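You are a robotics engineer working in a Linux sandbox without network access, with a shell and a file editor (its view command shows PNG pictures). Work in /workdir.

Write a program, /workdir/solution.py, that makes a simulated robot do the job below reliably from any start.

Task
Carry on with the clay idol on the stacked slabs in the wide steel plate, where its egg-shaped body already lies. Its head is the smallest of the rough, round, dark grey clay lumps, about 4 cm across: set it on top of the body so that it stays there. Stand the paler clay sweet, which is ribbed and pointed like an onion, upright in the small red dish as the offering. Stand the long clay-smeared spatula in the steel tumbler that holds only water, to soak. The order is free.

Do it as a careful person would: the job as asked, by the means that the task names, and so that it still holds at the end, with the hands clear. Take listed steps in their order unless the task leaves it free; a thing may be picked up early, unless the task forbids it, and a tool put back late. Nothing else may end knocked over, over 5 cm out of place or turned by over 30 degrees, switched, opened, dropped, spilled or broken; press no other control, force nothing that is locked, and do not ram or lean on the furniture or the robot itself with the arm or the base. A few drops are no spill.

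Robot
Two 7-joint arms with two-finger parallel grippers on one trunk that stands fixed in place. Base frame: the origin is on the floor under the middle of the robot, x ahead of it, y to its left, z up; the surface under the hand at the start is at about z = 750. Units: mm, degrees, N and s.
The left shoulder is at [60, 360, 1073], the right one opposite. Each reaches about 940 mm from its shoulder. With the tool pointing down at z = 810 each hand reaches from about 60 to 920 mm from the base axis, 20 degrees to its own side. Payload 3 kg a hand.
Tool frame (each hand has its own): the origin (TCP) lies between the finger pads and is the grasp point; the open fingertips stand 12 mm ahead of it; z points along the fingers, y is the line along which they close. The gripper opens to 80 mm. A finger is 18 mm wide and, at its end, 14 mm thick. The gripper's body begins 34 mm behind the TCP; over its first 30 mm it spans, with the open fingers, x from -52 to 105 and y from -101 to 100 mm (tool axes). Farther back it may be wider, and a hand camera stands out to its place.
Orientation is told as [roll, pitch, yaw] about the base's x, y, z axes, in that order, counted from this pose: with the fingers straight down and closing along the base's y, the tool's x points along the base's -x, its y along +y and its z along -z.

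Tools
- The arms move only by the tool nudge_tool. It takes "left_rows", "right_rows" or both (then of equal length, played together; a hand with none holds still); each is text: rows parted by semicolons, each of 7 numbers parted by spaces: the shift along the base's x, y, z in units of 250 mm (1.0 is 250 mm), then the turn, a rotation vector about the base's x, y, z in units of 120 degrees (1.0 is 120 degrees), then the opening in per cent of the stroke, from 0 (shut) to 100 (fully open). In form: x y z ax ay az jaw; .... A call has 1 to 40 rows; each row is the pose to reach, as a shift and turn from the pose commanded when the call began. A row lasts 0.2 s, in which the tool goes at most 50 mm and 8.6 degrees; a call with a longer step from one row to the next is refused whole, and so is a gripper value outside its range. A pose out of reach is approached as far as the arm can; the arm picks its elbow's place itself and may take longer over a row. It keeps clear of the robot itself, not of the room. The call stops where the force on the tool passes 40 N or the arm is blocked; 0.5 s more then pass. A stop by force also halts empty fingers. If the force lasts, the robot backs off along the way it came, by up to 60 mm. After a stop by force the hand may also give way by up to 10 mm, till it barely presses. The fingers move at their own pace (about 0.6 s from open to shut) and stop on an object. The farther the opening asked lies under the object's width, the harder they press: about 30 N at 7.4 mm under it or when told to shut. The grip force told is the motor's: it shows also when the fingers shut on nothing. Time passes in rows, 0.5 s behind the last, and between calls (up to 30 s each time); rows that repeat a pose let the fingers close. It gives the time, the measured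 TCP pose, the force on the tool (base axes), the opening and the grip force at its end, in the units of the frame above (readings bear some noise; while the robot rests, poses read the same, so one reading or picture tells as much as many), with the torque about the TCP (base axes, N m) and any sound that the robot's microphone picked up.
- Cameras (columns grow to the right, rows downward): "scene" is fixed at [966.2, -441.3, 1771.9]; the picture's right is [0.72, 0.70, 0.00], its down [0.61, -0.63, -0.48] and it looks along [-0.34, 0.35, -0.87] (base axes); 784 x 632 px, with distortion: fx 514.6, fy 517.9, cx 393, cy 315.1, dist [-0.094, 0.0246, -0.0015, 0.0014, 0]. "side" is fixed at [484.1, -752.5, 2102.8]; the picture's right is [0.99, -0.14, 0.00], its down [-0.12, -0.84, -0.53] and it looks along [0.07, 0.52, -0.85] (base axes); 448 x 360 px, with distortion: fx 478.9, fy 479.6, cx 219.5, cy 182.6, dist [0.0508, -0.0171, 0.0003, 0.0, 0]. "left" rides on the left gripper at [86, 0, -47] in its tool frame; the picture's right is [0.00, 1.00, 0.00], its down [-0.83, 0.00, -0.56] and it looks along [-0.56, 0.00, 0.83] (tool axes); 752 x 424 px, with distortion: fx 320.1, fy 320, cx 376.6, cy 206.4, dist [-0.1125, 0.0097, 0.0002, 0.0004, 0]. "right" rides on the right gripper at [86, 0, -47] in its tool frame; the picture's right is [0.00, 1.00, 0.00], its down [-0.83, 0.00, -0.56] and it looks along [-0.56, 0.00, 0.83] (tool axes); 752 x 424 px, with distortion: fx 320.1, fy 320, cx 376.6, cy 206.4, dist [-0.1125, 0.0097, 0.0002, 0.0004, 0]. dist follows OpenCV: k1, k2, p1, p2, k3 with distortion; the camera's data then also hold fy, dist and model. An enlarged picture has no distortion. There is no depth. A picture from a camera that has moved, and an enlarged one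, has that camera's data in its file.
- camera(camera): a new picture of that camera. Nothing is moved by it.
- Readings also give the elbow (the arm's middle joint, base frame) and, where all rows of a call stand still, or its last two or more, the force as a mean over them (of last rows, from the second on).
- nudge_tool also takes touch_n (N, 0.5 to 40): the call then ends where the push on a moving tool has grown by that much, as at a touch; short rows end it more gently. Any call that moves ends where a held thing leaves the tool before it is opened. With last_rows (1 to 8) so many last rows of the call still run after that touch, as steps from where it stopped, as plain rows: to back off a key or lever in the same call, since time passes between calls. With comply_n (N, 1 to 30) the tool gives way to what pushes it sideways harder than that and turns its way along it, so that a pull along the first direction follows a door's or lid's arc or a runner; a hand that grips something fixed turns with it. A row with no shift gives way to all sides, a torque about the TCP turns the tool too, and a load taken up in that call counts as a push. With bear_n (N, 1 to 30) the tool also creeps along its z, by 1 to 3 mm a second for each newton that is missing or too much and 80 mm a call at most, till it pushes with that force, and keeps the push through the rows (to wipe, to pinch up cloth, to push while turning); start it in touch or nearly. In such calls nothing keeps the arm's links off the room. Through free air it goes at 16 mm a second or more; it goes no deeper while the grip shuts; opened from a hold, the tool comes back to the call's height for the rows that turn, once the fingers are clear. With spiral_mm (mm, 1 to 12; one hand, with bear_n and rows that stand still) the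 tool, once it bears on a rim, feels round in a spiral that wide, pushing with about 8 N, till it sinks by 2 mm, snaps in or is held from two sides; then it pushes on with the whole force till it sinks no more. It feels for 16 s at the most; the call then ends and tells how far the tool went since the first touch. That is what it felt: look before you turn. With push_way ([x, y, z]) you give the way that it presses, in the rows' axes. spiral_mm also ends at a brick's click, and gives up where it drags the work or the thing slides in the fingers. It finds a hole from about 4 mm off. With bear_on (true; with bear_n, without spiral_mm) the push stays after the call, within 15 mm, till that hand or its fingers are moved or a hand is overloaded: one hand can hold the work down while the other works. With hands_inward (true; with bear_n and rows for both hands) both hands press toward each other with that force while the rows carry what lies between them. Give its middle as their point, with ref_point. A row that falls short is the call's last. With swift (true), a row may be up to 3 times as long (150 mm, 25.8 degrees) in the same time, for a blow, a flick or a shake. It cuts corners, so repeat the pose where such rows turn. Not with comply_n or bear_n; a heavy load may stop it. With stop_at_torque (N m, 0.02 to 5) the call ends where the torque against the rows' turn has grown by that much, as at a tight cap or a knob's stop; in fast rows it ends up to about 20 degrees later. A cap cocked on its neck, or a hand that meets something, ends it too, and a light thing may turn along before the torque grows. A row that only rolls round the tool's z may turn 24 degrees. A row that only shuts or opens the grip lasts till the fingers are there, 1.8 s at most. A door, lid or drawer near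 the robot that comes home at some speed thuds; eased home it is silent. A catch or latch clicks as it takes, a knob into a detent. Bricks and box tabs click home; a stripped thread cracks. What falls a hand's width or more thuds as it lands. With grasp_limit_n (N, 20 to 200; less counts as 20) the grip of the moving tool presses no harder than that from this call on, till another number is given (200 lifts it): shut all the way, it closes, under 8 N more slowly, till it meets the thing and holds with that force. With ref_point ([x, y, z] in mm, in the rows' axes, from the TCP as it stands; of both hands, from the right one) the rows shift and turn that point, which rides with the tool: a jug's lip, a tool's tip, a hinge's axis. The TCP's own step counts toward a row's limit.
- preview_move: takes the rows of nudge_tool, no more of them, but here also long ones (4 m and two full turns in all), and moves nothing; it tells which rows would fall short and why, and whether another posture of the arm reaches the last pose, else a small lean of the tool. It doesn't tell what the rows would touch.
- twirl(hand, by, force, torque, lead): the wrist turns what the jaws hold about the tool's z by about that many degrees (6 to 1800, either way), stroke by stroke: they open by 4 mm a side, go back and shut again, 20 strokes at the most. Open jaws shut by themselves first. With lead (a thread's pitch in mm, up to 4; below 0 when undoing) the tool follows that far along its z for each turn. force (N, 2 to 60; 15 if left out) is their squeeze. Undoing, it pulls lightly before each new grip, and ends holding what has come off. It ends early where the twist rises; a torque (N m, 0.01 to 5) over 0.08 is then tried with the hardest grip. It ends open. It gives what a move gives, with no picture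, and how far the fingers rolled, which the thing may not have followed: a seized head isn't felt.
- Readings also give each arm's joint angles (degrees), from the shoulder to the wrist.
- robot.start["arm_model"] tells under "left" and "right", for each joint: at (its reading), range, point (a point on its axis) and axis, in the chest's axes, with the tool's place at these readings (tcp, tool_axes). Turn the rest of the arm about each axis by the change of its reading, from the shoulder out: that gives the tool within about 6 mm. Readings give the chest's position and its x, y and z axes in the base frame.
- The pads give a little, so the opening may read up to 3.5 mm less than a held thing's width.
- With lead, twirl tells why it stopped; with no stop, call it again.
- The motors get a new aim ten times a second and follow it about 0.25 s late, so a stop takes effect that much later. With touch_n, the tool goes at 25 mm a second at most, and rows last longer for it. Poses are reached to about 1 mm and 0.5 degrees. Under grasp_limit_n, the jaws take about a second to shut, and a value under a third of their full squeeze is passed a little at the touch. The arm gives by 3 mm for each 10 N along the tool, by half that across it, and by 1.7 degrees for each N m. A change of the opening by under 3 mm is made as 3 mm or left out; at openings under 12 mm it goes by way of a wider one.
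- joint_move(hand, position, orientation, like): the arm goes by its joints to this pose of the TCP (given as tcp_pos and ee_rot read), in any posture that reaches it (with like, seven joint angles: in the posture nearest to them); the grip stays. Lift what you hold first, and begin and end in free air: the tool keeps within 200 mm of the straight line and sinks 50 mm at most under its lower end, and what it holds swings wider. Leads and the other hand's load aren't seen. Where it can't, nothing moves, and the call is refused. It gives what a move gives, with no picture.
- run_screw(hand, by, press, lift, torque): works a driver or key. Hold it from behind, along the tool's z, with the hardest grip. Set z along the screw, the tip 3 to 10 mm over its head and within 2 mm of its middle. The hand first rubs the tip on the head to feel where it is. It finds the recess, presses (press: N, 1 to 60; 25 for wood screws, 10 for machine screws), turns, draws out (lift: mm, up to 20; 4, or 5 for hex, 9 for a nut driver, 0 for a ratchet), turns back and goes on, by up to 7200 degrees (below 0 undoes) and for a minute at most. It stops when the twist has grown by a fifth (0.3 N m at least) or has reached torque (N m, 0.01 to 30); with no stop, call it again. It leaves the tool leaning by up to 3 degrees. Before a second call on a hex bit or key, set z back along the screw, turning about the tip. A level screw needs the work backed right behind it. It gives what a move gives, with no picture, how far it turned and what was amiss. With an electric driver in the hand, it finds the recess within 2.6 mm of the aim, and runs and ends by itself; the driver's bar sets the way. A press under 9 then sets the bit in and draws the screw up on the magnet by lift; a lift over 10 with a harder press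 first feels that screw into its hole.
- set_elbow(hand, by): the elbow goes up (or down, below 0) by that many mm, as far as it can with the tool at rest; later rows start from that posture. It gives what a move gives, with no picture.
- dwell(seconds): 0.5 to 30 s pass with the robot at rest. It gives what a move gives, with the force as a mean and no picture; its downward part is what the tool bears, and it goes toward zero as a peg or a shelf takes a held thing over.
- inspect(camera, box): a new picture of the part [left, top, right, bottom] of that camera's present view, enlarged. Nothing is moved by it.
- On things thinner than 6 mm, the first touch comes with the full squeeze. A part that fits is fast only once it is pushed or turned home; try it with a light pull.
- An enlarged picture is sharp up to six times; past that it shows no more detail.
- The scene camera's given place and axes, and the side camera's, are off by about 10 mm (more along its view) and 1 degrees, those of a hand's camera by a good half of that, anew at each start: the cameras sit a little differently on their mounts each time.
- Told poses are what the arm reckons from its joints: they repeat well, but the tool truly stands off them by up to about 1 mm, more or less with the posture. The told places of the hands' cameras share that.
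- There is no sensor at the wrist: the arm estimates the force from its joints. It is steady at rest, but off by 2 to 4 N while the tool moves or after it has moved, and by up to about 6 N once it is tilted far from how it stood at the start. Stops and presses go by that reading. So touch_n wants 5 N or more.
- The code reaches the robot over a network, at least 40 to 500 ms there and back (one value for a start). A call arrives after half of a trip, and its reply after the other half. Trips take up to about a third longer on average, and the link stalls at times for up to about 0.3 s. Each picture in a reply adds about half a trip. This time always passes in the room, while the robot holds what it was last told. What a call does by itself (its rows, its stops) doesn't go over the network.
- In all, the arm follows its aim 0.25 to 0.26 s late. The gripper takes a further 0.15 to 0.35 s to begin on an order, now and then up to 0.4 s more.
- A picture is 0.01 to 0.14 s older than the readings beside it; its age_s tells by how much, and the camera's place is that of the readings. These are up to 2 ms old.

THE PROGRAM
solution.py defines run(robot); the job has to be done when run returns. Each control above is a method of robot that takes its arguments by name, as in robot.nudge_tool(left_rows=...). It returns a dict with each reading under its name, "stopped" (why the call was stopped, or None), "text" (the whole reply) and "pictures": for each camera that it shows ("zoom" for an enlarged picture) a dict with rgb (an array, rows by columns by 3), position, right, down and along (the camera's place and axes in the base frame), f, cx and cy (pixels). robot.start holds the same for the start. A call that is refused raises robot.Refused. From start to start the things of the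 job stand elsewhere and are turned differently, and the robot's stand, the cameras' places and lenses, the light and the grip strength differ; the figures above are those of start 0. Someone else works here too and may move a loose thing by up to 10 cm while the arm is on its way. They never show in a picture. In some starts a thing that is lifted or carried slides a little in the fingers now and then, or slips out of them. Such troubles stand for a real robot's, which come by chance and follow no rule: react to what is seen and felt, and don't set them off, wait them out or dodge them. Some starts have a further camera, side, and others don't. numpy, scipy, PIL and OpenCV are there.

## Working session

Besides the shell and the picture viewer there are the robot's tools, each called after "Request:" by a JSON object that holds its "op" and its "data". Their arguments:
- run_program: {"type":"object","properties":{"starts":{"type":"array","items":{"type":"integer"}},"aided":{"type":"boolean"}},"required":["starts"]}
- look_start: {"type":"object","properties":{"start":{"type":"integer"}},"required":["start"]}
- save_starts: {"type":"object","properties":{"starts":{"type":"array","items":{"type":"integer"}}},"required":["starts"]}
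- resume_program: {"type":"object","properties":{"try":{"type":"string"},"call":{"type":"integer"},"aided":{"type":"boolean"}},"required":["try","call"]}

Start 0 reads:
t: 0.0
left_tcp_pos: [589.1, 227.5, 1099.3]
left_ee_rot: [0.0, 0.0, 0.0]
left_contact_force: [0.0, 0.0, 0.0]
left_torque: [0.0, 0.0, 0.0]
left_width: 80.0
left_grip_force: 0.1
left_joint angles: [9.0, -1.5, 5.0, 116.1, 0.1, 65.4, 13.9]
left_elbow: [132.1, 341.2, 1390.9]
right_tcp_pos: [554.9, -232.3, 1084.7]
right_ee_rot: [0.0, 0.0, -0.1]
right_contact_force: [0.0, 0.0, 0.0]
right_torque: [0.0, 0.0, 0.0]
right_width: 80.0
right_grip_force: 0.1
right_joint angles: [8.5, -6.8, 5.7, 124.4, 0.8, 62.4, 13.9]
right_elbow: [102.0, -345.2, 1397.1]
chest position: [-0.0, -0.3, 1073.0]
chest axes: [[1.0, 0.0, 0.0], [0.0, 1.0, 0.0], [0.0, 0.0, 1.0]]
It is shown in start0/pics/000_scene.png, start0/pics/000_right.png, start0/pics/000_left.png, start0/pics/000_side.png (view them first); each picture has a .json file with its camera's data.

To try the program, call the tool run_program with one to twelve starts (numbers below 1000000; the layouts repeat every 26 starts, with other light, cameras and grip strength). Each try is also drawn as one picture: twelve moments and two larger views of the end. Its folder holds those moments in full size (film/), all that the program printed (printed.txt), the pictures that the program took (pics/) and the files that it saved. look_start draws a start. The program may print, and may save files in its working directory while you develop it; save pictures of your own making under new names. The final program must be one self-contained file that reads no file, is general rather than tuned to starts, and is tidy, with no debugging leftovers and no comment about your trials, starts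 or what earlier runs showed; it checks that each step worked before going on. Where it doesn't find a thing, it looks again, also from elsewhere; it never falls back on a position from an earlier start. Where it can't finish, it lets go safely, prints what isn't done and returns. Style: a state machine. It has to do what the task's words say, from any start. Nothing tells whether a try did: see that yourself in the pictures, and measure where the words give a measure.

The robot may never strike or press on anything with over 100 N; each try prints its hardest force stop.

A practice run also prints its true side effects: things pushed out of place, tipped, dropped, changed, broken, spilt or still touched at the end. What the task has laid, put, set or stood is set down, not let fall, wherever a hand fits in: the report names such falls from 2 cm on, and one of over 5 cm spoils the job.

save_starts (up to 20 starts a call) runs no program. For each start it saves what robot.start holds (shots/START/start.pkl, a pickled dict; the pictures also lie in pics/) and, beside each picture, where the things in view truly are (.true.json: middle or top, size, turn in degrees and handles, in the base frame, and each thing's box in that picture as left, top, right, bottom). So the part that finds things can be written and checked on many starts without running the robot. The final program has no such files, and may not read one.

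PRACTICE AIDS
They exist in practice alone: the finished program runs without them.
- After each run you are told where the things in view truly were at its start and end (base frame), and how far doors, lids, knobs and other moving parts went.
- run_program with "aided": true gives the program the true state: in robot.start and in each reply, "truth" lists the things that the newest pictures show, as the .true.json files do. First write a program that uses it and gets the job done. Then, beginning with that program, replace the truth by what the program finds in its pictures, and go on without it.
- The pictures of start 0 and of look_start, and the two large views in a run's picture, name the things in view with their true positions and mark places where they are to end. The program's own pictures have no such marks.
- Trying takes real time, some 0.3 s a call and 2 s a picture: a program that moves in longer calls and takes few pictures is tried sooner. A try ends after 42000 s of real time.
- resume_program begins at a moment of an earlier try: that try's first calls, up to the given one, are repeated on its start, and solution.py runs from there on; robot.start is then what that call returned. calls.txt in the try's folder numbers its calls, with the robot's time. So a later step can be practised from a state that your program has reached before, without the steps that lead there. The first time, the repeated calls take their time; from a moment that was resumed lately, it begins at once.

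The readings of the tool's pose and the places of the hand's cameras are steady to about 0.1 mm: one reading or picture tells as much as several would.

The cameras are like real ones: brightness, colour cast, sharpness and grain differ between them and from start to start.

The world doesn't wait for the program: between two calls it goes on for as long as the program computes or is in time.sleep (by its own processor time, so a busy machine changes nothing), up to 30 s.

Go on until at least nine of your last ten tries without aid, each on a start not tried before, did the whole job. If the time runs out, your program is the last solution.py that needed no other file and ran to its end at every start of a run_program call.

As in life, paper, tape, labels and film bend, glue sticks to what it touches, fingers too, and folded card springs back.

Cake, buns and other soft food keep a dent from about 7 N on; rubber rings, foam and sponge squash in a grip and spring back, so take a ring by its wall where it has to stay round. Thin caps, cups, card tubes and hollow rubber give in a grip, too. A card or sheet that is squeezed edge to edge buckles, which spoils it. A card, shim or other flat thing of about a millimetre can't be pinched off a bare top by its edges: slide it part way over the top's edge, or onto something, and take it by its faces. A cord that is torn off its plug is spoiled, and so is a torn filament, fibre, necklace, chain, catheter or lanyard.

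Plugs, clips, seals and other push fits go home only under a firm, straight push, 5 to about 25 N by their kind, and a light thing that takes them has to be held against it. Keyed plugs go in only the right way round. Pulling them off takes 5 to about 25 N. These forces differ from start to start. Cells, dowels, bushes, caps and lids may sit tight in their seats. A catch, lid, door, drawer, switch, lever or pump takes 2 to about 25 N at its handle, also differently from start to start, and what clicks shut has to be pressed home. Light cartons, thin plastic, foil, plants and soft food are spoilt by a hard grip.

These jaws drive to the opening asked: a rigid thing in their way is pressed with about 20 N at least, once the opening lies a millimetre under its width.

```bash
cd /workdir; ls -laR . | head -50; cat start0/pics/*.json; nproc; free -g; python3 -c "import cv2, scipy, numpy; print(cv2.__version__, scipy.__version__, numpy.__version__)"; pip list 2>/dev/null
```

```text
.:
total 16
drwxr-xr-x  4 agent agent 4096 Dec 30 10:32 .
drwxr-xr-x 22 root  root  4096 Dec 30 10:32 ..
drwxr-xr-x  2 agent agent 4096 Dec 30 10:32 pics
drwxr-xr-x  3 agent agent 4096 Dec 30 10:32 start0

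./pics:
total 8
drwxr-xr-x 2 agent agent 4096 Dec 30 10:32 .
drwxr-xr-x 4 agent agent 4096 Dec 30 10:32 ..

./start0:
total 12
drwxr-xr-x 3 agent agent 4096 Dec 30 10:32 .
drwxr-xr-x 4 agent agent 4096 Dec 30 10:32 ..
drwxr-xr-x 2 agent agent 4096 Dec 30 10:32 pics

./start0/pics:
total 2000
drwxr-xr-x 2 agent agent   4096 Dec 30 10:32 .
drwxr-xr-x 3 agent agent   4096 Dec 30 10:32 ..
-rw-r--r-- 1 agent agent    270 Jan  1  1970 000_left.json
-rw-r--r-- 1 agent agent 515337 Jan  1  1970 000_left.png
-rw-r--r-- 1 agent agent    273 Jan  1  1970 000_right.json
-rw-r--r-- 1 agent agent 482341 Jan  1  1970 000_right.png
-rw-r--r-- 1 agent agent    273 Jan  1  1970 000_scene.json
-rw-r--r-- 1 agent agent 761735 Jan  1  1970 000_scene.png
-rw-r--r-- 1 agent agent    272 Jan  1  1970 000_side.json
-rw-r--r-- 1 agent agent 261840 Jan  1  1970 000_side.png
{"position": [504.3, 226.8, 1146.6], "right": [0.001, 1.0, 0.0009], "down": [0.8275, -0.0013, 0.5616], "along": [0.5616, 0.0002, -0.8275], "f": 320.1, "cx": 376.6, "cy": 206.4, "fy": 320.0, "dist": [-0.1125, 0.0097, 0.0002, 0.0004, 0], "model": "radial", "age_s": 0.052}{"position": [469.3, -232.0, 1132.3], "right": [0.0015, 1.0, 0.0007], "down": [0.8274, -0.0015, 0.5617], "along": [0.5617, -0.0003, -0.8274], "f": 320.1, "cx": 376.6, "cy": 206.4, "fy": 320.0, "dist": [-0.1125, 0.0097, 0.0002, 0.0004, 0], "model": "radial", "age_s": 0.035}{"position": [966.2, -441.3, 1771.9], "right": [0.7187, 0.6953, 0.0], "down": [0.6082, -0.6286, -0.4847], "along": [-0.337, 0.3483, -0.8747], "f": 514.6, "cx": 393.0, "cy": 315.1, "fy": 517.9, "dist": [-0.094, 0.0246, -0.0015, 0.0014, 0], "model": "radial", "age_s": 0.024}{"position": [484.1, -752.5, 2102.8], "right": [0.9906, -0.1366, 0.0], "down": [-0.1159, -0.8405, -0.5293], "along": [0.0723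, 0.5243, -0.8485], "f": 478.9, "cx": 219.5, "cy": 182.6, "fy": 479.6, "dist": [0.0508, -0.0171, 0.0003, 0.0, 0], "model": "radial", "age_s": 0.031}2
               total        used        free      shared  buff/cache   available
Mem:               3           0           3           0           0           3
Swap:              0           0           0
4.12.0 1.16.1 2.3.5
```

View /workdir/start0/pics/000_scene.png

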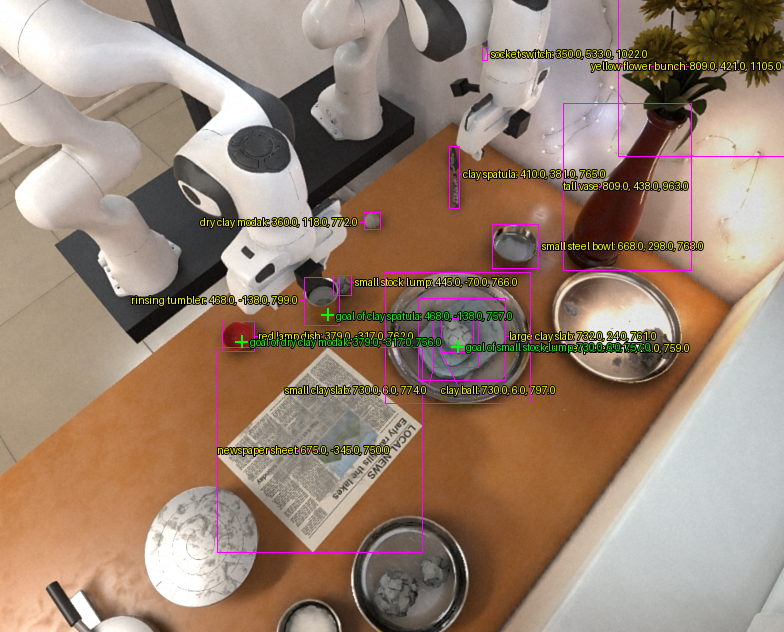

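View /workdir/start0/pics/000_right.png

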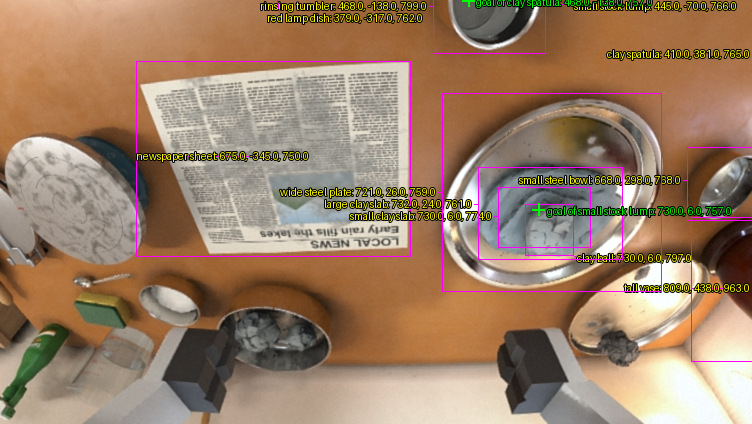

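View /workdir/start0/pics/000_left.png

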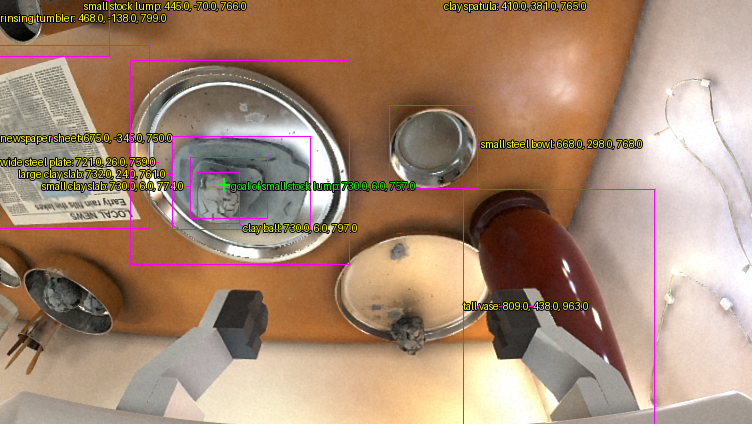

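View /workdir/start0/pics/000_side.png

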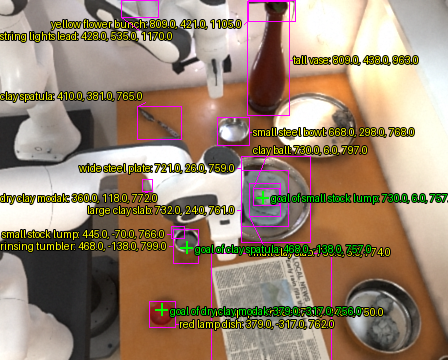

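Request:
{"op": "save_starts", "data": {"starts": [0,1,2,3,4,5,6,7,8,9,10,11,12,13,14,15,16,17,18,19]}}

```text
shots/0: start.pkl, pics/000_scene.true.json, pics/000_right.true.json, pics/000_left.true.json, pics/000_side.true.json
shots/1: start.pkl, pics/000_scene.true.json, pics/000_right.true.json, pics/000_left.true.json, pics/000_side.true.json
shots/2: start.pkl, pics/000_scene.true.json, pics/000_right.true.json, pics/000_left.true.json, pics/000_side.true.json
shots/3: start.pkl, pics/000_scene.true.json, pics/000_right.true.json, pics/000_left.true.json, pics/000_side.true.json
shots/4: start.pkl, pics/000_scene.true.json, pics/000_right.true.json, pics/000_left.true.json, pics/000_side.true.json
shots/5: start.pkl, pics/000_scene.true.json, pics/000_right.true.json, pics/000_left.true.json, pics/000_side.true.json
shots/6: start.pkl, pics/000_scene.true.json, pics/000_right.true.json, pics/000_left.true.json, pics/000_side.true.json
shots/7: start.pkl, pics/000_scene.true.json, pics/000_right.true.json, pics/000_left.true.json, pics/000_side.true.json
shots/8: start.pkl, pics/000_scene.true.json, pics/000_right.true.json, pics/000_left.true.json, pics/000_side.true.json
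shots/9: start.pkl, pics/000_scene.true.json, pics/000_right.true.json, pics/000_left.true.json, pics/000_side.true.json
shots/10: start.pkl, pics/000_scene.true.json, pics/000_right.true.json, pics/000_left.true.json, pics/000_side.true.json
shots/11: start.pkl, pics/000_scene.true.json, pics/000_right.true.json, pics/000_left.true.json, pics/000_side.true.json
shots/12: start.pkl, pics/000_scene.true.json, pics/000_right.true.json, pics/000_left.true.json, pics/000_side.true.json
shots/13: start.pkl, pics/000_scene.true.json, pics/000_right.true.json, pics/000_left.true.json, pics/000_side.true.json
shots/14: start.pkl, pics/000_scene.true.json, pics/000_right.true.json, pics/000_left.true.json, pics/000_side.true.json
shots/15: start.pkl, pics/000_scene.true.json, pics/000_right.true.json, pics/000_left.true.json, pics/000_side.true.json
shots/16: start.pkl, pics/000_scene.true.json, pics/000_right.true.json, pics/000_left.true.json, pics/000_side.true.json
shots/17: start.pkl, pics/000_scene.true.json, pics/000_right.true.json, pics/000_left.true.json, pics/000_side.true.json
shots/18: start.pkl, pics/000_scene.true.json, pics/000_right.true.json, pics/000_left.true.json, pics/000_side.true.json
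shots/19: start.pkl, pics/000_scene.true.json, pics/000_right.true.json, pics/000_left.true.json, pics/000_side.true.json
```

```bash
cd /workdir; ls -la shots/0 shots/0/pics; cat shots/0/pics/000_scene.true.json; python3 -c "
import pickle
d=pickle.load(open('shots/0/start.pkl','rb'))
for k,v in d.items():
    if k=='pictures':
        for c,p in v.items(): print(c,{a:(b if a!='rgb' else b.shape) for a,b in p.items()})
    else: print(k,v)
"
```

```text
shots/0:
total 3812
drwxr-xr-x  3 agent agent    4096 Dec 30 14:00 .
drwxr-xr-x 22 agent agent    4096 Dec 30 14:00 ..
drwxr-xr-x  2 agent agent    4096 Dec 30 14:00 pics
-rw-r--r--  1 agent agent 3888788 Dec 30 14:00 start.pkl

shots/0/pics:
total 2012
drwxr-xr-x 2 agent agent   4096 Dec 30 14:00 .
drwxr-xr-x 3 agent agent   4096 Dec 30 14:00 ..
-rw-r--r-- 1 agent agent    270 Jan  1  1970 000_left.json
-rw-r--r-- 1 agent agent 528129 Jan  1  1970 000_left.png
-rw-r--r-- 1 agent agent   3009 Jan  1  1970 000_left.true.json
-rw-r--r-- 1 agent agent    273 Jan  1  1970 000_right.json
-rw-r--r-- 1 agent agent 476810 Jan  1  1970 000_right.png
-rw-r--r-- 1 agent agent   3036 Jan  1  1970 000_right.true.json
-rw-r--r-- 1 agent agent    273 Jan  1  1970 000_scene.json
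-rw-r--r-- 1 agent agent 767414 Jan  1  1970 000_scene.png
-rw-r--r-- 1 agent agent   3128 Jan  1  1970 000_scene.true.json
-rw-r--r-- 1 agent agent    272 Jan  1  1970 000_side.json
-rw-r--r-- 1 agent agent 240576 Jan  1  1970 000_side.png
-rw-r--r-- 1 agent agent   3122 Jan  1  1970 000_side.true.json
{"time_s": 0.0, "things": [{"name": "small stock lump", "centre": [445.0, -70.0, 766.0], "corners": [[465.0, -82.0, 771.0], [456.0, -50.0, 769.0], [425.0, -56.0, 766.0], [438.0, -91.0, 772.0]], "top_z": 785.0, "box": [333, 275, 351, 295]}, {"name": "clay ball", "centre": [730.0, 6.0, 797.0], "corners": [[760.0, 19.0, 794.0], [700.0, 28.0, 794.0], [697.0, -6.0, 799.0], [766.0, -12.0, 799.0]], "top_z": 817.0, "box": [441, 318, 473, 352]}, {"name": "dry clay modak", "centre": [360.0, 118.0, 772.0], "size": [39.0, 39.0, 45.0], "yaw": 121.0, "tilt": 0, "foot_top_z": [750.0, 795.0], "box": [364, 212, 380, 229]}, {"name": "red diya", "top": [379.0, -317.0, 756.0], "size": [35.0, 35.0], "yaw": 121.0}, {"name": "clay spatula", "centre": [410.0, 381.0, 765.0], "size": [207.0, 27.0, 40.0], "yaw": 133.0, "tilt": 13, "foot_top_z": [723.0, 807.0], "box": [449, 146, 459, 208]}, {"name": "rinsing tumbler", "centre": [468.0, -138.0, 799.0], "size": [70.0, 68.0, 98.0], "yaw": -2.0, "tilt": 0, "foot_top_z": [750.0, 848.0], "box": [304, 277, 339, 325]}, {"name": "yellow flower bunch", "centre": [809.0, 421.0, 1105.0], "size": [203.0, 241.0, 686.0], "yaw": -90.0, "tilt": 1, "foot_top_z": [761.0, 1449.0], "box": [618, -19, 793, 156]}, {"name": "small steel bowl", "centre": [668.0, 298.0, 768.0], "size": [108.0, 105.0, 37.0], "yaw": -90.0, "tilt": 0, "foot_top_z": [750.0, 787.0], "box": [492, 224, 538, 268]}, {"name": "string lights lead", "centre": [428.0, 535.0, 1170.0], "corners": [[463.0, 548.0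, 1060.0], [463.0, 548.0, 1051.0], [348.0, 522.0, 1146.0], [348.0, 522.0, 1146.0]], "top_z": 1365.0}, {"name": "tall vase", "centre": [809.0, 438.0, 963.0], "size": [132.0, 132.0, 427.0], "yaw": -90.0, "tilt": 0, "foot_top_z": [750.0, 1177.0], "box": [563, 103, 691, 270]}, {"name": "newspaper sheet", "centre": [675.0, -345.0, 750.0], "corners": [[818.0, -498.0, 750.0], [801.0, -178.0, 751.0], [532.0, -192.0, 750.0], [549.0, -512.0, 751.0]], "top_z": 752.0, "own_corners": [[532.0, -192.0, 750.0], [549.0, -512.0, 751.0], [818.0, -498.0, 750.0], [801.0, -178.0, 751.0]], "lies_open": 1.0, "box": [217, 347, 422, 552]}, {"name": "red lamp dish", "centre": [379.0, -317.0, 762.0], "size": [72.0, 68.0, 24.0], "yaw": 121.0, "tilt": 0, "foot_top_z": [750.0, 774.0], "box": [222, 321, 254, 351]}, {"name": "socket switch", "centre": [350.0, 533.0, 1022.0], "handles": [[350.0, 528.0, 1034.0]], "moves": "turns", "axis": [1.0, 0.0, 0.0], "pivot": [350.0, 535.0, 1022.0], "now": 8.0, "shut_open": [-8.0, 8.0], "box": [482, 47, 487, 60]}, {"name": "small clay slab", "centre": [730.0, 6.0, 774.0], "corners": [[771.0, 30.0, 779.0], [700.0, 66.0, 777.0], [684.0, -15.0, 778.0], [754.0, -52.0, 775.0]], "top_z": 782.0, "box": [433, 313, 478, 367]}, {"name": "large clay slab", "centre": [732.0, 24.0, 761.0], "corners": [[801.0, 91.0, 758.0], [697.0, 124.0, 758.0], [670.0, -50.0, 762.0], [768.0, -70.0, 758.0]], "top_z": 770.0, "box": [418, 298, 505, 380]}, {"name": "wide steel plate", "centre": [721.0, 26.0, 759.0], "size": [320.0, 320.0, 19.0], "yaw": -90.0, "tilt": 0, "foot_top_z": [750.0, 769.0], "box": [385, 272, 530, 403]}]}stopped None
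text t: 0.0
left_tcp_pos: [589.1, 227.5, 1099.3]
left_ee_rot: [0.0, 0.0, 0.0]
left_contact_force: [0.0, 0.0, 0.0]
left_torque: [0.0, 0.0, 0.0]
left_width: 80.0
left_grip_force: 0.1
left_joint angles: [9.0, -1.5, 5.0, 116.1, 0.1, 65.4, 13.9]
left_elbow: [132.1, 341.2, 1390.9]
right_tcp_pos: [554.9, -232.3, 1084.7]
right_ee_rot: [0.0, 0.0, -0.1]
right_contact_force: [0.0, 0.0, 0.0]
right_torque: [0.0, 0.0, 0.0]
right_width: 80.0
right_grip_force: 0.1
right_joint angles: [8.5, -6.8, 5.7, 124.4, 0.8, 62.4, 13.9]
right_elbow: [102.0, -345.2, 1397.1]
chest position: [-0.0, -0.3, 1073.0]
chest axes: [[1.0, 0.0, 0.0], [0.0, 1.0, 0.0], [0.0, 0.0, 1.0]]
t 0.0
left_tcp_pos [589.1, 227.5, 1099.3]
left_ee_rot [0.0, 0.0, 0.0]
left_contact_force [0.0, 0.0, 0.0]
left_torque [0.0, 0.0, 0.0]
left_width 80.0
left_grip_force 0.1
left_joint angles [9.0, -1.5, 5.0, 116.1, 0.1, 65.4, 13.9]
left_elbow [132.1, 341.2, 1390.9]
right_tcp_pos [554.9, -232.3, 1084.7]
right_ee_rot [0.0, 0.0, -0.1]
right_contact_force [0.0, 0.0, 0.0]
right_torque [0.0, 0.0, 0.0]
right_width 80.0
right_grip_force 0.1
right_joint angles [8.5, -6.8, 5.7, 124.4, 0.8, 62.4, 13.9]
right_elbow [102.0, -345.2, 1397.1]
chest position [-0.0, -0.3, 1073.0]
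chest axes [[1.0, 0.0, 0.0], [0.0, 1.0, 0.0], [0.0, 0.0, 1.0]]
scene {'position': array([ 966.2, -441.3, 1771.9]), 'right': array([0.7187, 0.6953, 0.    ]), 'down': array([ 0.6082, -0.6286, -0.4847]), 'along': array([-0.337 ,  0.3483, -0.8747]), 'f': 514.6, 'cx': 393.0, 'cy': 315.1, 'fy': 517.9, 'dist': array([-0.094 ,  0.0246, -0.0015,  0.0014,  0.    ]), 'model': 'radial', 'age_s': 0.024, 'rgb': (632, 784, 3)}
right {'position': array([ 469.3, -232. , 1132.3]), 'right': array([1.5e-03, 1.0e+00, 7.0e-04]), 'down': array([ 0.8274, -0.0015,  0.5617]), 'along': array([ 5.617e-01, -3.000e-04, -8.274e-01]), 'f': 320.1, 'cx': 376.6, 'cy': 206.4, 'fy': 320.0, 'dist': array([-0.1125,  0.0097,  0.0002,  0.0004,  0.    ]), 'model': 'radial', 'age_s': 0.035, 'rgb': (424, 752, 3)}
left {'position': array([ 504.3,  226.8, 1146.6]), 'right': array([1.e-03, 1.e+00, 9.e-04]), 'down': array([ 0.8275, -0.0013,  0.5616]), 'along': array([ 5.616e-01,  2.000e-04, -8.275e-01]), 'f': 320.1, 'cx': 376.6, 'cy': 206.4, 'fy': 320.0, 'dist': array([-0.1125,  0.0097,  0.0002,  0.0004,  0.    ]), 'model': 'radial', 'age_s': 0.052, 'rgb': (424, 752, 3)}
side {'position': array([ 484.1, -752.5, 2102.8]), 'right': array([ 0.9906, -0.1366,  0.    ]), 'down': array([-0.1159, -0.8405, -0.5293]), 'along': array([ 0.0723,  0.5243, -0.8485]), 'f': 478.9, 'cx': 219.5, 'cy': 182.6, 'fy': 479.6, 'dist': array([ 0.0508, -0.0171,  0.0003,  0.    ,  0.    ]), 'model': 'radial', 'age_s': 0.031, 'rgb': (360, 448, 3)}
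arm_model {'left': {'at': [9.02, -1.52, 4.99, 116.1, 0.14, 65.43, 13.94], 'range': [[-164.0, 164.0], [-99.0, 99.0], [-164.0, 164.0], [6.0, 174.0], [-164.0, 164.0], [-33.0, 179.0], [-209.0, 119.0]], 'point': [[60.0, 360.0, 0.0], [60.0, 360.0, 0.0], [51.7, 361.3, 315.9], [131.8, 341.3, 318.1], [503.9, 248.7, 233.3], [503.9, 248.7, 233.3], [589.3, 227.5, 126.3]], 'axis': [[0.0, 0.0, -1.0], [0.1568, 0.9876, 0.0], [0.0262, -0.0042, -0.9997], [0.2421, 0.9703, 0.0023], [-0.8825, 0.2192, 0.4161], [0.2411, 0.9705, 0.0001], [0.0003, -0.0002, 1.0]], 'slides': [False, False, False, False, False, False, False], 'tcp': [589.3, 227.5, 26.3], 'tool_axes': [[-1.0, 0.0001, 0.0003], [0.0001, 1.0, 0.0002], [-0.0003, 0.0002, -1.0]]}, 'right': {'at': [8.52, -6.85, 5.74, 124.42, 0.8, 62.4, 13.91], 'range': [[-164.0, 164.0], [-99.0, 99.0], [-164.0, 164.0], [6.0, 174.0], [-164.0, 164.0], [-33.0, 179.0], [-209.0, 119.0]], 'point': [[60.0, -360.0, 0.0], [60.0, -360.0, 0.0], [22.7, -365.6, 313.7], [102.1, -345.3, 323.5], [469.3, -253.5, 218.7], [469.3, -253.5, 218.7], [554.7, -232.4, 111.7]], 'axis': [[0.0, 0.0, 1.0], [-0.1482, 0.989, 0.0], [-0.118, -0.0177, 0.9929], [-0.2457, 0.9693, -0.0119], [0.8604, 0.2124, -0.4633], [-0.2395, 0.9709, 0.0004], [-0.0002, 0.0004, -1.0]], 'slides': [False, False, False, False, False, False, False], 'tcp': [554.7, -232.4, 11.7], 'tool_axes': [[-1.0, 0.001, 0.0002], [0.001, 1.0, 0.0004], [-0.0002, 0.0004, -1.0]]}}
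```

Request:
{"op": "save_starts", "data": {"starts": [20,21,22,23,24,25,26,27,28,29,30,31,32,33,34,35,36,37,38,39]}}

```text
shots/20: start.pkl, pics/000_scene.true.json, pics/000_right.true.json, pics/000_left.true.json, pics/000_side.true.json
shots/21: start.pkl, pics/000_scene.true.json, pics/000_right.true.json, pics/000_left.true.json, pics/000_side.true.json
shots/22: start.pkl, pics/000_scene.true.json, pics/000_right.true.json, pics/000_left.true.json, pics/000_side.true.json
shots/23: start.pkl, pics/000_scene.true.json, pics/000_right.true.json, pics/000_left.true.json, pics/000_side.true.json
shots/24: start.pkl, pics/000_scene.true.json, pics/000_right.true.json, pics/000_left.true.json, pics/000_side.true.json
shots/25: start.pkl, pics/000_scene.true.json, pics/000_right.true.json, pics/000_left.true.json, pics/000_side.true.json
shots/26: start.pkl, pics/000_scene.true.json, pics/000_right.true.json, pics/000_left.true.json, pics/000_side.true.json
shots/27: start.pkl, pics/000_scene.true.json, pics/000_right.true.json, pics/000_left.true.json, pics/000_side.true.json
shots/28: start.pkl, pics/000_scene.true.json, pics/000_right.true.json, pics/000_left.true.json, pics/000_side.true.json
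shots/29: start.pkl, pics/000_scene.true.json, pics/000_right.true.json, pics/000_left.true.json, pics/000_side.true.json
shots/30: start.pkl, pics/000_scene.true.json, pics/000_right.true.json, pics/000_left.true.json, pics/000_side.true.json
shots/31: start.pkl, pics/000_scene.true.json, pics/000_right.true.json, pics/000_left.true.json, pics/000_side.true.json
shots/32: start.pkl, pics/000_scene.true.json, pics/000_right.true.json, pics/000_left.true.json, pics/000_side.true.json
shots/33: start.pkl, pics/000_scene.true.json, pics/000_right.true.json, pics/000_left.true.json, pics/000_side.true.json
shots/34: start.pkl, pics/000_scene.true.json, pics/000_right.true.json, pics/000_left.true.json, pics/000_side.true.json
shots/35: start.pkl, pics/000_scene.true.json, pics/000_right.true.json, pics/000_left.true.json, pics/000_side.true.json
shots/36: start.pkl, pics/000_scene.true.json, pics/000_right.true.json, pics/000_left.true.json, pics/000_side.true.json
shots/37: start.pkl, pics/000_scene.true.json, pics/000_right.true.json, pics/000_left.true.json, pics/000_side.true.json
shots/38: start.pkl, pics/000_scene.true.json, pics/000_right.true.json, pics/000_left.true.json, pics/000_side.true.json
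shots/39: start.pkl, pics/000_scene.true.json, pics/000_right.true.json, pics/000_left.true.json, pics/000_side.true.json
```

```bash
cd /workdir; mkdir -p my; cat > my/summ.py <<'E'
import pickle, json, glob, numpy as np, sys
for s in range(int(sys.argv[1]),int(sys.argv[2])):
    d=pickle.load(open(f'shots/{s}/start.pkl','rb'))
    T={}
    for f in glob.glob(f'shots/{s}/pics/*.true.json'):
        for t in json.load(open(f))['things']: T[t['name']]=t
    print(s, list(d['pictures']), d['left_tcp_pos'], d['right_tcp_pos'], d['chest position'], d['pictures']['scene']['position'], d['pictures']['scene']['f'])
    for n in ['small stock lump','clay ball','dry clay modak','clay spatula','rinsing tumbler','red lamp dish','wide steel plate','small steel bowl','tall vase']:
        t=T.get(n)
        if t is None: print('    ',n,'MISSING'); continue
        print('    ',n,t['centre'],t.get('size'),t.get('yaw'),t.get('tilt'),t.get('top_z',t.get('foot_top_z')))
    print('    others',[n for n in T if n not in ['small stock lump','clay ball','dry clay modak','clay spatula','rinsing tumbler','red lamp dish','wide steel plate','small steel bowl','tall vase']])
E
python3 my/summ.py 0 14
```

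```text
0 ['scene', 'right', 'left', 'side'] [589.1, 227.5, 1099.3] [554.9, -232.3, 1084.7] [-0.0, -0.3, 1073.0] [ 966.2 -441.3 1771.9] 514.6
     small stock lump [445.0, -70.0, 766.0] None None None 785.0
     clay ball [730.0, 6.0, 797.0] None None None 817.0
     dry clay modak [360.0, 118.0, 772.0] [39.0, 39.0, 45.0] 121.0 0 [750.0, 795.0]
     clay spatula [410.0, 381.0, 765.0] [207.0, 27.0, 40.0] 133.0 13 [723.0, 807.0]
     rinsing tumbler [468.0, -138.0, 799.0] [70.0, 68.0, 98.0] -2.0 0 [750.0, 848.0]
     red lamp dish [379.0, -317.0, 762.0] [72.0, 68.0, 24.0] 121.0 0 [750.0, 774.0]
     wide steel plate [721.0, 26.0, 759.0] [320.0, 320.0, 19.0] -90.0 0 [750.0, 769.0]
     small steel bowl [668.0, 298.0, 768.0] [108.0, 105.0, 37.0] -90.0 0 [750.0, 787.0]
     tall vase [809.0, 438.0, 963.0] [132.0, 132.0, 427.0] -90.0 0 [750.0, 1177.0]
    others ['red diya', 'yellow flower bunch', 'string lights lead', 'newspaper sheet', 'socket switch', 'small clay slab', 'large clay slab']
1 ['scene', 'right', 'left', 'side'] [608.9, 213.5, 1060.9] [478.2, -333.2, 1100.9] [-0.0, 0.1, 1073.0] [1017.7 -644.1 1620.1] 531.8
     small stock lump [445.0, -20.0, 766.0] None None None 785.0
     clay ball [730.0, 56.0, 797.0] None None None 817.0
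     dry clay modak [350.0, -45.0, 772.0] [39.0, 39.0, 45.0] -12.0 0 [750.0, 795.0]
     clay spatula [349.0, 208.0, 765.0] [207.0, 27.0, 40.0] -95.0 13 [723.0, 807.0]
     rinsing tumbler [408.0, -139.0, 799.0] [70.0, 68.0, 98.0] -105.0 0 [750.0, 848.0]
     red lamp dish [487.0, -474.0, 762.0] [72.0, 68.0, 24.0] -2.0 0 [750.0, 774.0]
     wide steel plate [721.0, 75.0, 759.0] [320.0, 320.0, 19.0] -90.0 0 [750.0, 769.0]
     small steel bowl [668.0, 348.0, 768.0] [108.0, 105.0, 37.0] -90.0 0 [750.0, 787.0]
     tall vase [809.0, 488.0, 963.0] [132.0, 132.0, 427.0] -90.0 0 [750.0, 1177.0]
    others ['red diya', 'small clay slab', 'large clay slab', 'yellow flower bunch', 'newspaper sheet', 'clay scrap', 'wheel head']
2 ['scene', 'right', 'left', 'side'] [511.9, 147.8, 1148.9] [576.7, -205.8, 1093.3] [0.1, -0.0, 1073.0] [ 540.6 -867.2 1508.5] 483.4
     small stock lump [445.0, -70.0, 766.0] None None None 785.0
     clay ball [730.0, 6.0, 797.0] None None None 817.0
     dry clay modak [406.0, 103.0, 772.0] [39.0, 39.0, 45.0] -106.0 0 [750.0, 795.0]
     clay spatula [340.0, 412.0, 765.0] [207.0, 27.0, 40.0] -128.0 13 [723.0, 807.0]
     rinsing tumbler [375.0, -152.0, 799.0] [70.0, 68.0, 98.0] 34.0 0 [750.0, 848.0]
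     red lamp dish MISSING
     wide steel plate [721.0, 25.0, 759.0] [320.0, 320.0, 19.0] -90.0 0 [750.0, 769.0]
     small steel bowl [668.0, 298.0, 768.0] [108.0, 105.0, 37.0] -90.0 0 [750.0, 787.0]
     tall vase MISSING
    others ['red diya', 'newspaper sheet', 'yellow flower bunch', 'small clay slab', 'string lights plug', 'large clay slab']
3 ['scene', 'right', 'left', 'side'] [515.0, 240.4, 1137.5] [491.4, -148.6, 1069.5] [-0.0, 0.0, 1073.2] [ 935.9 -880.5 1879.2] 716.0
     small stock lump [445.0, 30.0, 766.0] None None None 785.0
     clay ball [730.0, 106.0, 797.0] None None None 817.0
     dry clay modak [491.0, 106.0, 772.0] [39.0, 39.0, 45.0] -68.0 0 [750.0, 795.0]
     clay spatula [411.0, 398.0, 765.0] [207.0, 27.0, 40.0] 147.0 13 [723.0, 807.0]
     rinsing tumbler [419.0, -204.0, 799.0] [70.0, 68.0, 98.0] -22.0 0 [750.0, 848.0]
     red lamp dish [406.0, -360.0, 762.0] [72.0, 68.0, 24.0] 28.0 0 [750.0, 774.0]
     wide steel plate [721.0, 125.0, 759.0] [320.0, 320.0, 19.0] -90.0 0 [750.0, 769.0]
     small steel bowl [668.0, 398.0, 768.0] [108.0, 105.0, 37.0] -90.0 0 [750.0, 787.0]
     tall vase MISSING
    others ['red diya', 'newspaper sheet', 'string lights lead', 'yellow flower bunch', 'small clay slab', 'large clay slab']
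4 ['scene', 'right', 'left', 'side'] [523.3, 155.7, 1126.5] [491.2, -269.0, 1136.1] [0.1, -0.0, 1072.8] [1036.8 -688.3 1589.1] 503.7
     small stock lump [395.0, -70.0, 766.0] None None None 785.0
     clay ball [680.0, 6.0, 797.0] None None None 817.0
     dry clay modak [455.0, 96.0, 772.0] [39.0, 39.0, 45.0] -16.0 0 [750.0, 795.0]
     clay spatula [279.0, 169.0, 765.0] [207.0, 27.0, 40.0] 104.0 13 [723.0, 807.0]
     rinsing tumbler [407.0, -264.0, 799.0] [70.0, 68.0, 98.0] -171.0 0 [750.0, 848.0]
     red lamp dish MISSING
     wide steel plate [671.0, 25.0, 759.0] [320.0, 320.0, 19.0] -90.0 0 [750.0, 769.0]
     small steel bowl [618.0, 298.0, 768.0] [108.0, 105.0, 37.0] -90.0 0 [750.0, 787.0]
     tall vase [759.0, 438.0, 963.0] [132.0, 132.0, 427.0] -90.0 0 [750.0, 1177.0]
    others ['red diya', 'yellow flower bunch', 'string lights lead', 'small clay slab', 'newspaper sheet', 'large clay slab', 'string lights plug']
5 ['scene', 'right', 'left', 'side'] [618.9, 323.6, 1072.1] [571.1, -230.0, 1129.7] [0.0, -0.0, 1072.9] [  291.8 -1091.4  1703.4] 730.1
     small stock lump [445.0, -20.0, 766.0] None None None 785.0
     clay ball [730.0, 56.0, 797.0] None None None 817.0
     dry clay modak [360.0, 130.0, 772.0] [39.0, 39.0, 45.0] -6.0 0 [750.0, 795.0]
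     clay spatula [484.0, 283.0, 765.0] [207.0, 27.0, 40.0] -90.0 13 [723.0, 807.0]
     rinsing tumbler [388.0, -95.0, 799.0] [70.0, 68.0, 98.0] -110.0 0 [750.0, 848.0]
     red lamp dish [470.0, -356.0, 762.0] [72.0, 68.0, 24.0] -119.0 0 [750.0, 774.0]
     wide steel plate MISSING
     small steel bowl [668.0, 348.0, 768.0] [108.0, 105.0, 37.0] -90.0 0 [750.0, 787.0]
     tall vase [809.0, 488.0, 963.0] [132.0, 132.0, 427.0] -90.0 0 [750.0, 1177.0]
    others ['red diya', 'yellow flower bunch', 'string lights lead', 'string lights plug', 'socket switch', 'newspaper sheet', 'clay scrap', 'large clay slab']
6 ['scene', 'right', 'left', 'side'] [619.6, 189.8, 1093.6] [441.3, -293.8, 1139.6] [0.1, 0.0, 1073.2] [ 767.9 -769.4 1597.3] 602.2
     small stock lump [445.0, -70.0, 766.0] None None None 785.0
     clay ball [730.0, 6.0, 797.0] None None None 817.0
     dry clay modak [279.0, -15.0, 772.0] [39.0, 39.0, 45.0] 34.0 0 [750.0, 795.0]
     clay spatula [447.0, 397.0, 765.0] [207.0, 27.0, 40.0] 146.0 13 [723.0, 807.0]
     rinsing tumbler [299.0, -345.0, 799.0] [70.0, 68.0, 98.0] 26.0 0 [750.0, 848.0]
     red lamp dish [494.0, -397.0, 762.0] [72.0, 68.0, 24.0] -90.0 0 [750.0, 774.0]
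     wide steel plate [721.0, 25.0, 759.0] [320.0, 320.0, 19.0] -90.0 0 [750.0, 769.0]
     small steel bowl [668.0, 298.0, 768.0] [108.0, 105.0, 37.0] -90.0 0 [750.0, 787.0]
     tall vase [809.0, 438.0, 963.0] [132.0, 132.0, 427.0] -90.0 0 [750.0, 1177.0]
    others ['red diya', 'yellow flower bunch', 'small clay slab', 'large clay slab', 'string lights lead', 'clay scrap', 'string lights plug']
7 ['scene', 'right', 'left', 'side'] [497.4, 270.9, 1084.3] [624.5, -225.6, 1068.2] [0.0, 0.1, 1073.0] [ 628.5 -880.2 2022.8] 773.1
     small stock lump [445.0, -70.0, 766.0] None None None 785.0
     clay ball [730.0, 6.0, 797.0] None None None 817.0
     dry clay modak [364.0, 281.0, 772.0] [39.0, 39.0, 45.0] 30.0 0 [750.0, 795.0]
     clay spatula [467.0, 386.0, 765.0] [207.0, 27.0, 40.0] 72.0 13 [723.0, 807.0]
     rinsing tumbler [295.0, -66.0, 799.0] [70.0, 68.0, 98.0] -35.0 0 [750.0, 848.0]
     red lamp dish [481.0, -225.0, 762.0] [72.0, 68.0, 24.0] 51.0 0 [750.0, 774.0]
     wide steel plate [721.0, 25.0, 759.0] [320.0, 320.0, 19.0] -90.0 0 [750.0, 769.0]
     small steel bowl [668.0, 298.0, 768.0] [108.0, 105.0, 37.0] -90.0 0 [750.0, 787.0]
     tall vase [809.0, 438.0, 963.0] [132.0, 132.0, 427.0] -90.0 0 [750.0, 1177.0]
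    others ['red diya', 'string lights lead', 'string lights plug', 'newspaper sheet', 'yellow flower bunch', 'small clay slab', 'large clay slab']
8 ['scene', 'right', 'left', 'side'] [554.0, 291.6, 1065.9] [565.3, -280.0, 1138.2] [0.0, -0.1, 1073.1] [1060.8 -288.3 1777. ] 522.6
     small stock lump [395.0, -20.0, 766.0] None None None 785.0
     clay ball [680.0, 56.0, 797.0] None None None 817.0
     dry clay modak [392.0, 38.0, 772.0] [39.0, 39.0, 45.0] -172.0 0 [750.0, 795.0]
     clay spatula [448.0, 488.0, 765.0] [207.0, 27.0, 40.0] -110.0 13 [723.0, 807.0]
     rinsing tumbler [383.0, -99.0, 799.0] [70.0, 68.0, 98.0] -81.0 0 [750.0, 848.0]
     red lamp dish MISSING
     wide steel plate [671.0, 76.0, 759.0] [320.0, 320.0, 19.0] -90.0 0 [750.0, 769.0]
     small steel bowl [618.0, 348.0, 768.0] [108.0, 105.0, 37.0] -90.0 0 [750.0, 787.0]
     tall vase [759.0, 488.0, 963.0] [132.0, 132.0, 427.0] -90.0 0 [750.0, 1177.0]
    others ['red diya', 'yellow flower bunch', 'string lights lead', 'string lights plug', 'newspaper sheet', 'small clay slab', 'large clay slab', 'clay scrap']
9 ['scene', 'right', 'left', 'side'] [570.1, 379.3, 1157.2] [526.5, -116.7, 1168.9] [-0.1, -0.0, 1073.2] [ 935.9 -374.8 1772.4] 532.9
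     small stock lump [395.0, -20.0, 766.0] None None None 785.0
     clay ball [680.0, 56.0, 797.0] None None None 817.0
     dry clay modak [344.0, 276.0, 772.0] [39.0, 39.0, 45.0] 13.0 0 [750.0, 795.0]
     clay spatula [397.0, 477.0, 765.0] [207.0, 27.0, 40.0] 97.0 13 [723.0, 807.0]
     rinsing tumbler [304.0, -22.0, 799.0] [70.0, 68.0, 98.0] -53.0 0 [750.0, 848.0]
     red lamp dish MISSING
     wide steel plate MISSING
     small steel bowl [618.0, 348.0, 768.0] [108.0, 105.0, 37.0] -90.0 0 [750.0, 787.0]
     tall vase [759.0, 488.0, 963.0] [132.0, 132.0, 427.0] -90.0 0 [750.0, 1177.0]
    others ['red diya', 'yellow flower bunch', 'string lights lead', 'string lights plug', 'socket switch']
10 ['scene', 'right', 'left', 'side'] [468.9, 238.6, 1090.9] [501.1, -146.4, 1125.1] [-0.1, 0.1, 1072.9] [1098.3   37.1 1827.7] 556.7
     small stock lump [445.0, 30.0, 766.0] None None None 785.0
     clay ball [730.0, 106.0, 797.0] None None None 817.0
     dry clay modak [288.0, 193.0, 772.0] [39.0, 39.0, 45.0] -47.0 0 [750.0, 795.0]
     clay spatula [444.0, 421.0, 765.0] [207.0, 27.0, 40.0] -18.0 13 [723.0, 807.0]
     rinsing tumbler [366.0, -70.0, 799.0] [70.0, 68.0, 98.0] -161.0 0 [750.0, 848.0]
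     red lamp dish MISSING
     wide steel plate [721.0, 125.0, 759.0] [320.0, 320.0, 19.0] -90.0 0 [750.0, 769.0]
     small steel bowl [668.0, 398.0, 768.0] [108.0, 105.0, 37.0] -90.0 0 [750.0, 787.0]
     tall vase MISSING
    others ['red diya', 'string lights lead', 'string lights plug', 'socket switch', 'newspaper sheet', 'small clay slab', 'large clay slab']
11 ['scene', 'right', 'left', 'side'] [629.5, 201.2, 1072.9] [557.7, -254.1, 1119.3] [0.0, 0.0, 1072.9] [  306.6 -1387.3  2154.5] 773.1
     small stock lump [445.0, -70.0, 766.0] None None None 785.0
     clay ball [730.0, 6.0, 797.0] None None None 817.0
     dry clay modak [352.0, 108.0, 772.0] [39.0, 39.0, 45.0] -60.0 0 [750.0, 795.0]
     clay spatula [417.0, 299.0, 765.0] [207.0, 27.0, 40.0] 141.0 13 [723.0, 807.0]
     rinsing tumbler [495.0, -137.0, 799.0] [70.0, 68.0, 98.0] 87.0 0 [750.0, 848.0]
     red lamp dish MISSING
     wide steel plate [721.0, 25.0, 759.0] [320.0, 320.0, 19.0] -90.0 0 [750.0, 769.0]
     small steel bowl [668.0, 298.0, 768.0] [108.0, 105.0, 37.0] -90.0 0 [750.0, 787.0]
     tall vase [809.0, 438.0, 963.0] [132.0, 132.0, 427.0] -90.0 0 [750.0, 1177.0]
    others ['red diya', 'yellow flower bunch', 'small clay slab', 'large clay slab', 'newspaper sheet', 'clay scrap', 'string lights lead', 'string lights plug']
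12 ['scene', 'right', 'left', 'side'] [554.7, 251.4, 1111.5] [494.9, -250.3, 1141.9] [-0.1, 0.1, 1072.9] [ 798.  -851.2 1470.2] 580.6
     small stock lump [445.0, -70.0, 766.0] None None None 785.0
     clay ball [730.0, 6.0, 797.0] None None None 817.0
     dry clay modak [284.0, -116.0, 772.0] [39.0, 39.0, 45.0] 19.0 0 [750.0, 795.0]
     clay spatula [469.0, 200.0, 765.0] [207.0, 27.0, 40.0] -110.0 13 [723.0, 807.0]
     rinsing tumbler [382.0, 21.0, 799.0] [70.0, 68.0, 98.0] 2.0 0 [750.0, 848.0]
     red lamp dish [466.0, -318.0, 762.0] [72.0, 68.0, 24.0] 56.0 0 [750.0, 774.0]
     wide steel plate MISSING
     small steel bowl [668.0, 298.0, 768.0] [108.0, 105.0, 37.0] -90.0 0 [750.0, 787.0]
     tall vase [809.0, 438.0, 963.0] [132.0, 132.0, 427.0] -90.0 0 [750.0, 1177.0]
    others ['red diya', 'string lights lead', 'yellow flower bunch', 'string lights plug', 'socket switch', 'newspaper sheet']
13 ['scene', 'right', 'left', 'side'] [646.9, 203.6, 1142.0] [568.3, -311.7, 1146.9] [-0.2, -0.0, 1073.2] [ 965.2 -762.1 1461.7] 523.9
     small stock lump [445.0, -70.0, 766.0] None None None 785.0
     clay ball [730.0, 6.0, 797.0] None None None 817.0
     dry clay modak [367.0, 284.0, 772.0] [39.0, 39.0, 45.0] 110.0 0 [750.0, 795.0]
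     clay spatula [473.0, 278.0, 765.0] [207.0, 27.0, 40.0] 104.0 13 [723.0, 807.0]
     rinsing tumbler [416.0, -176.0, 799.0] [70.0, 68.0, 98.0] -112.0 0 [750.0, 848.0]
     red lamp dish [421.0, -417.0, 762.0] [72.0, 68.0, 24.0] -3.0 0 [750.0, 774.0]
     wide steel plate [721.0, 26.0, 759.0] [320.0, 320.0, 19.0] -90.0 0 [750.0, 769.0]
     small steel bowl [668.0, 298.0, 768.0] [108.0, 105.0, 37.0] -90.0 0 [750.0, 787.0]
     tall vase [809.0, 438.0, 963.0] [132.0, 132.0, 427.0] -90.0 0 [750.0, 1177.0]
    others ['red diya', 'yellow flower bunch', 'string lights lead', 'newspaper sheet', 'small clay slab', 'large clay slab', 'string lights plug']
```

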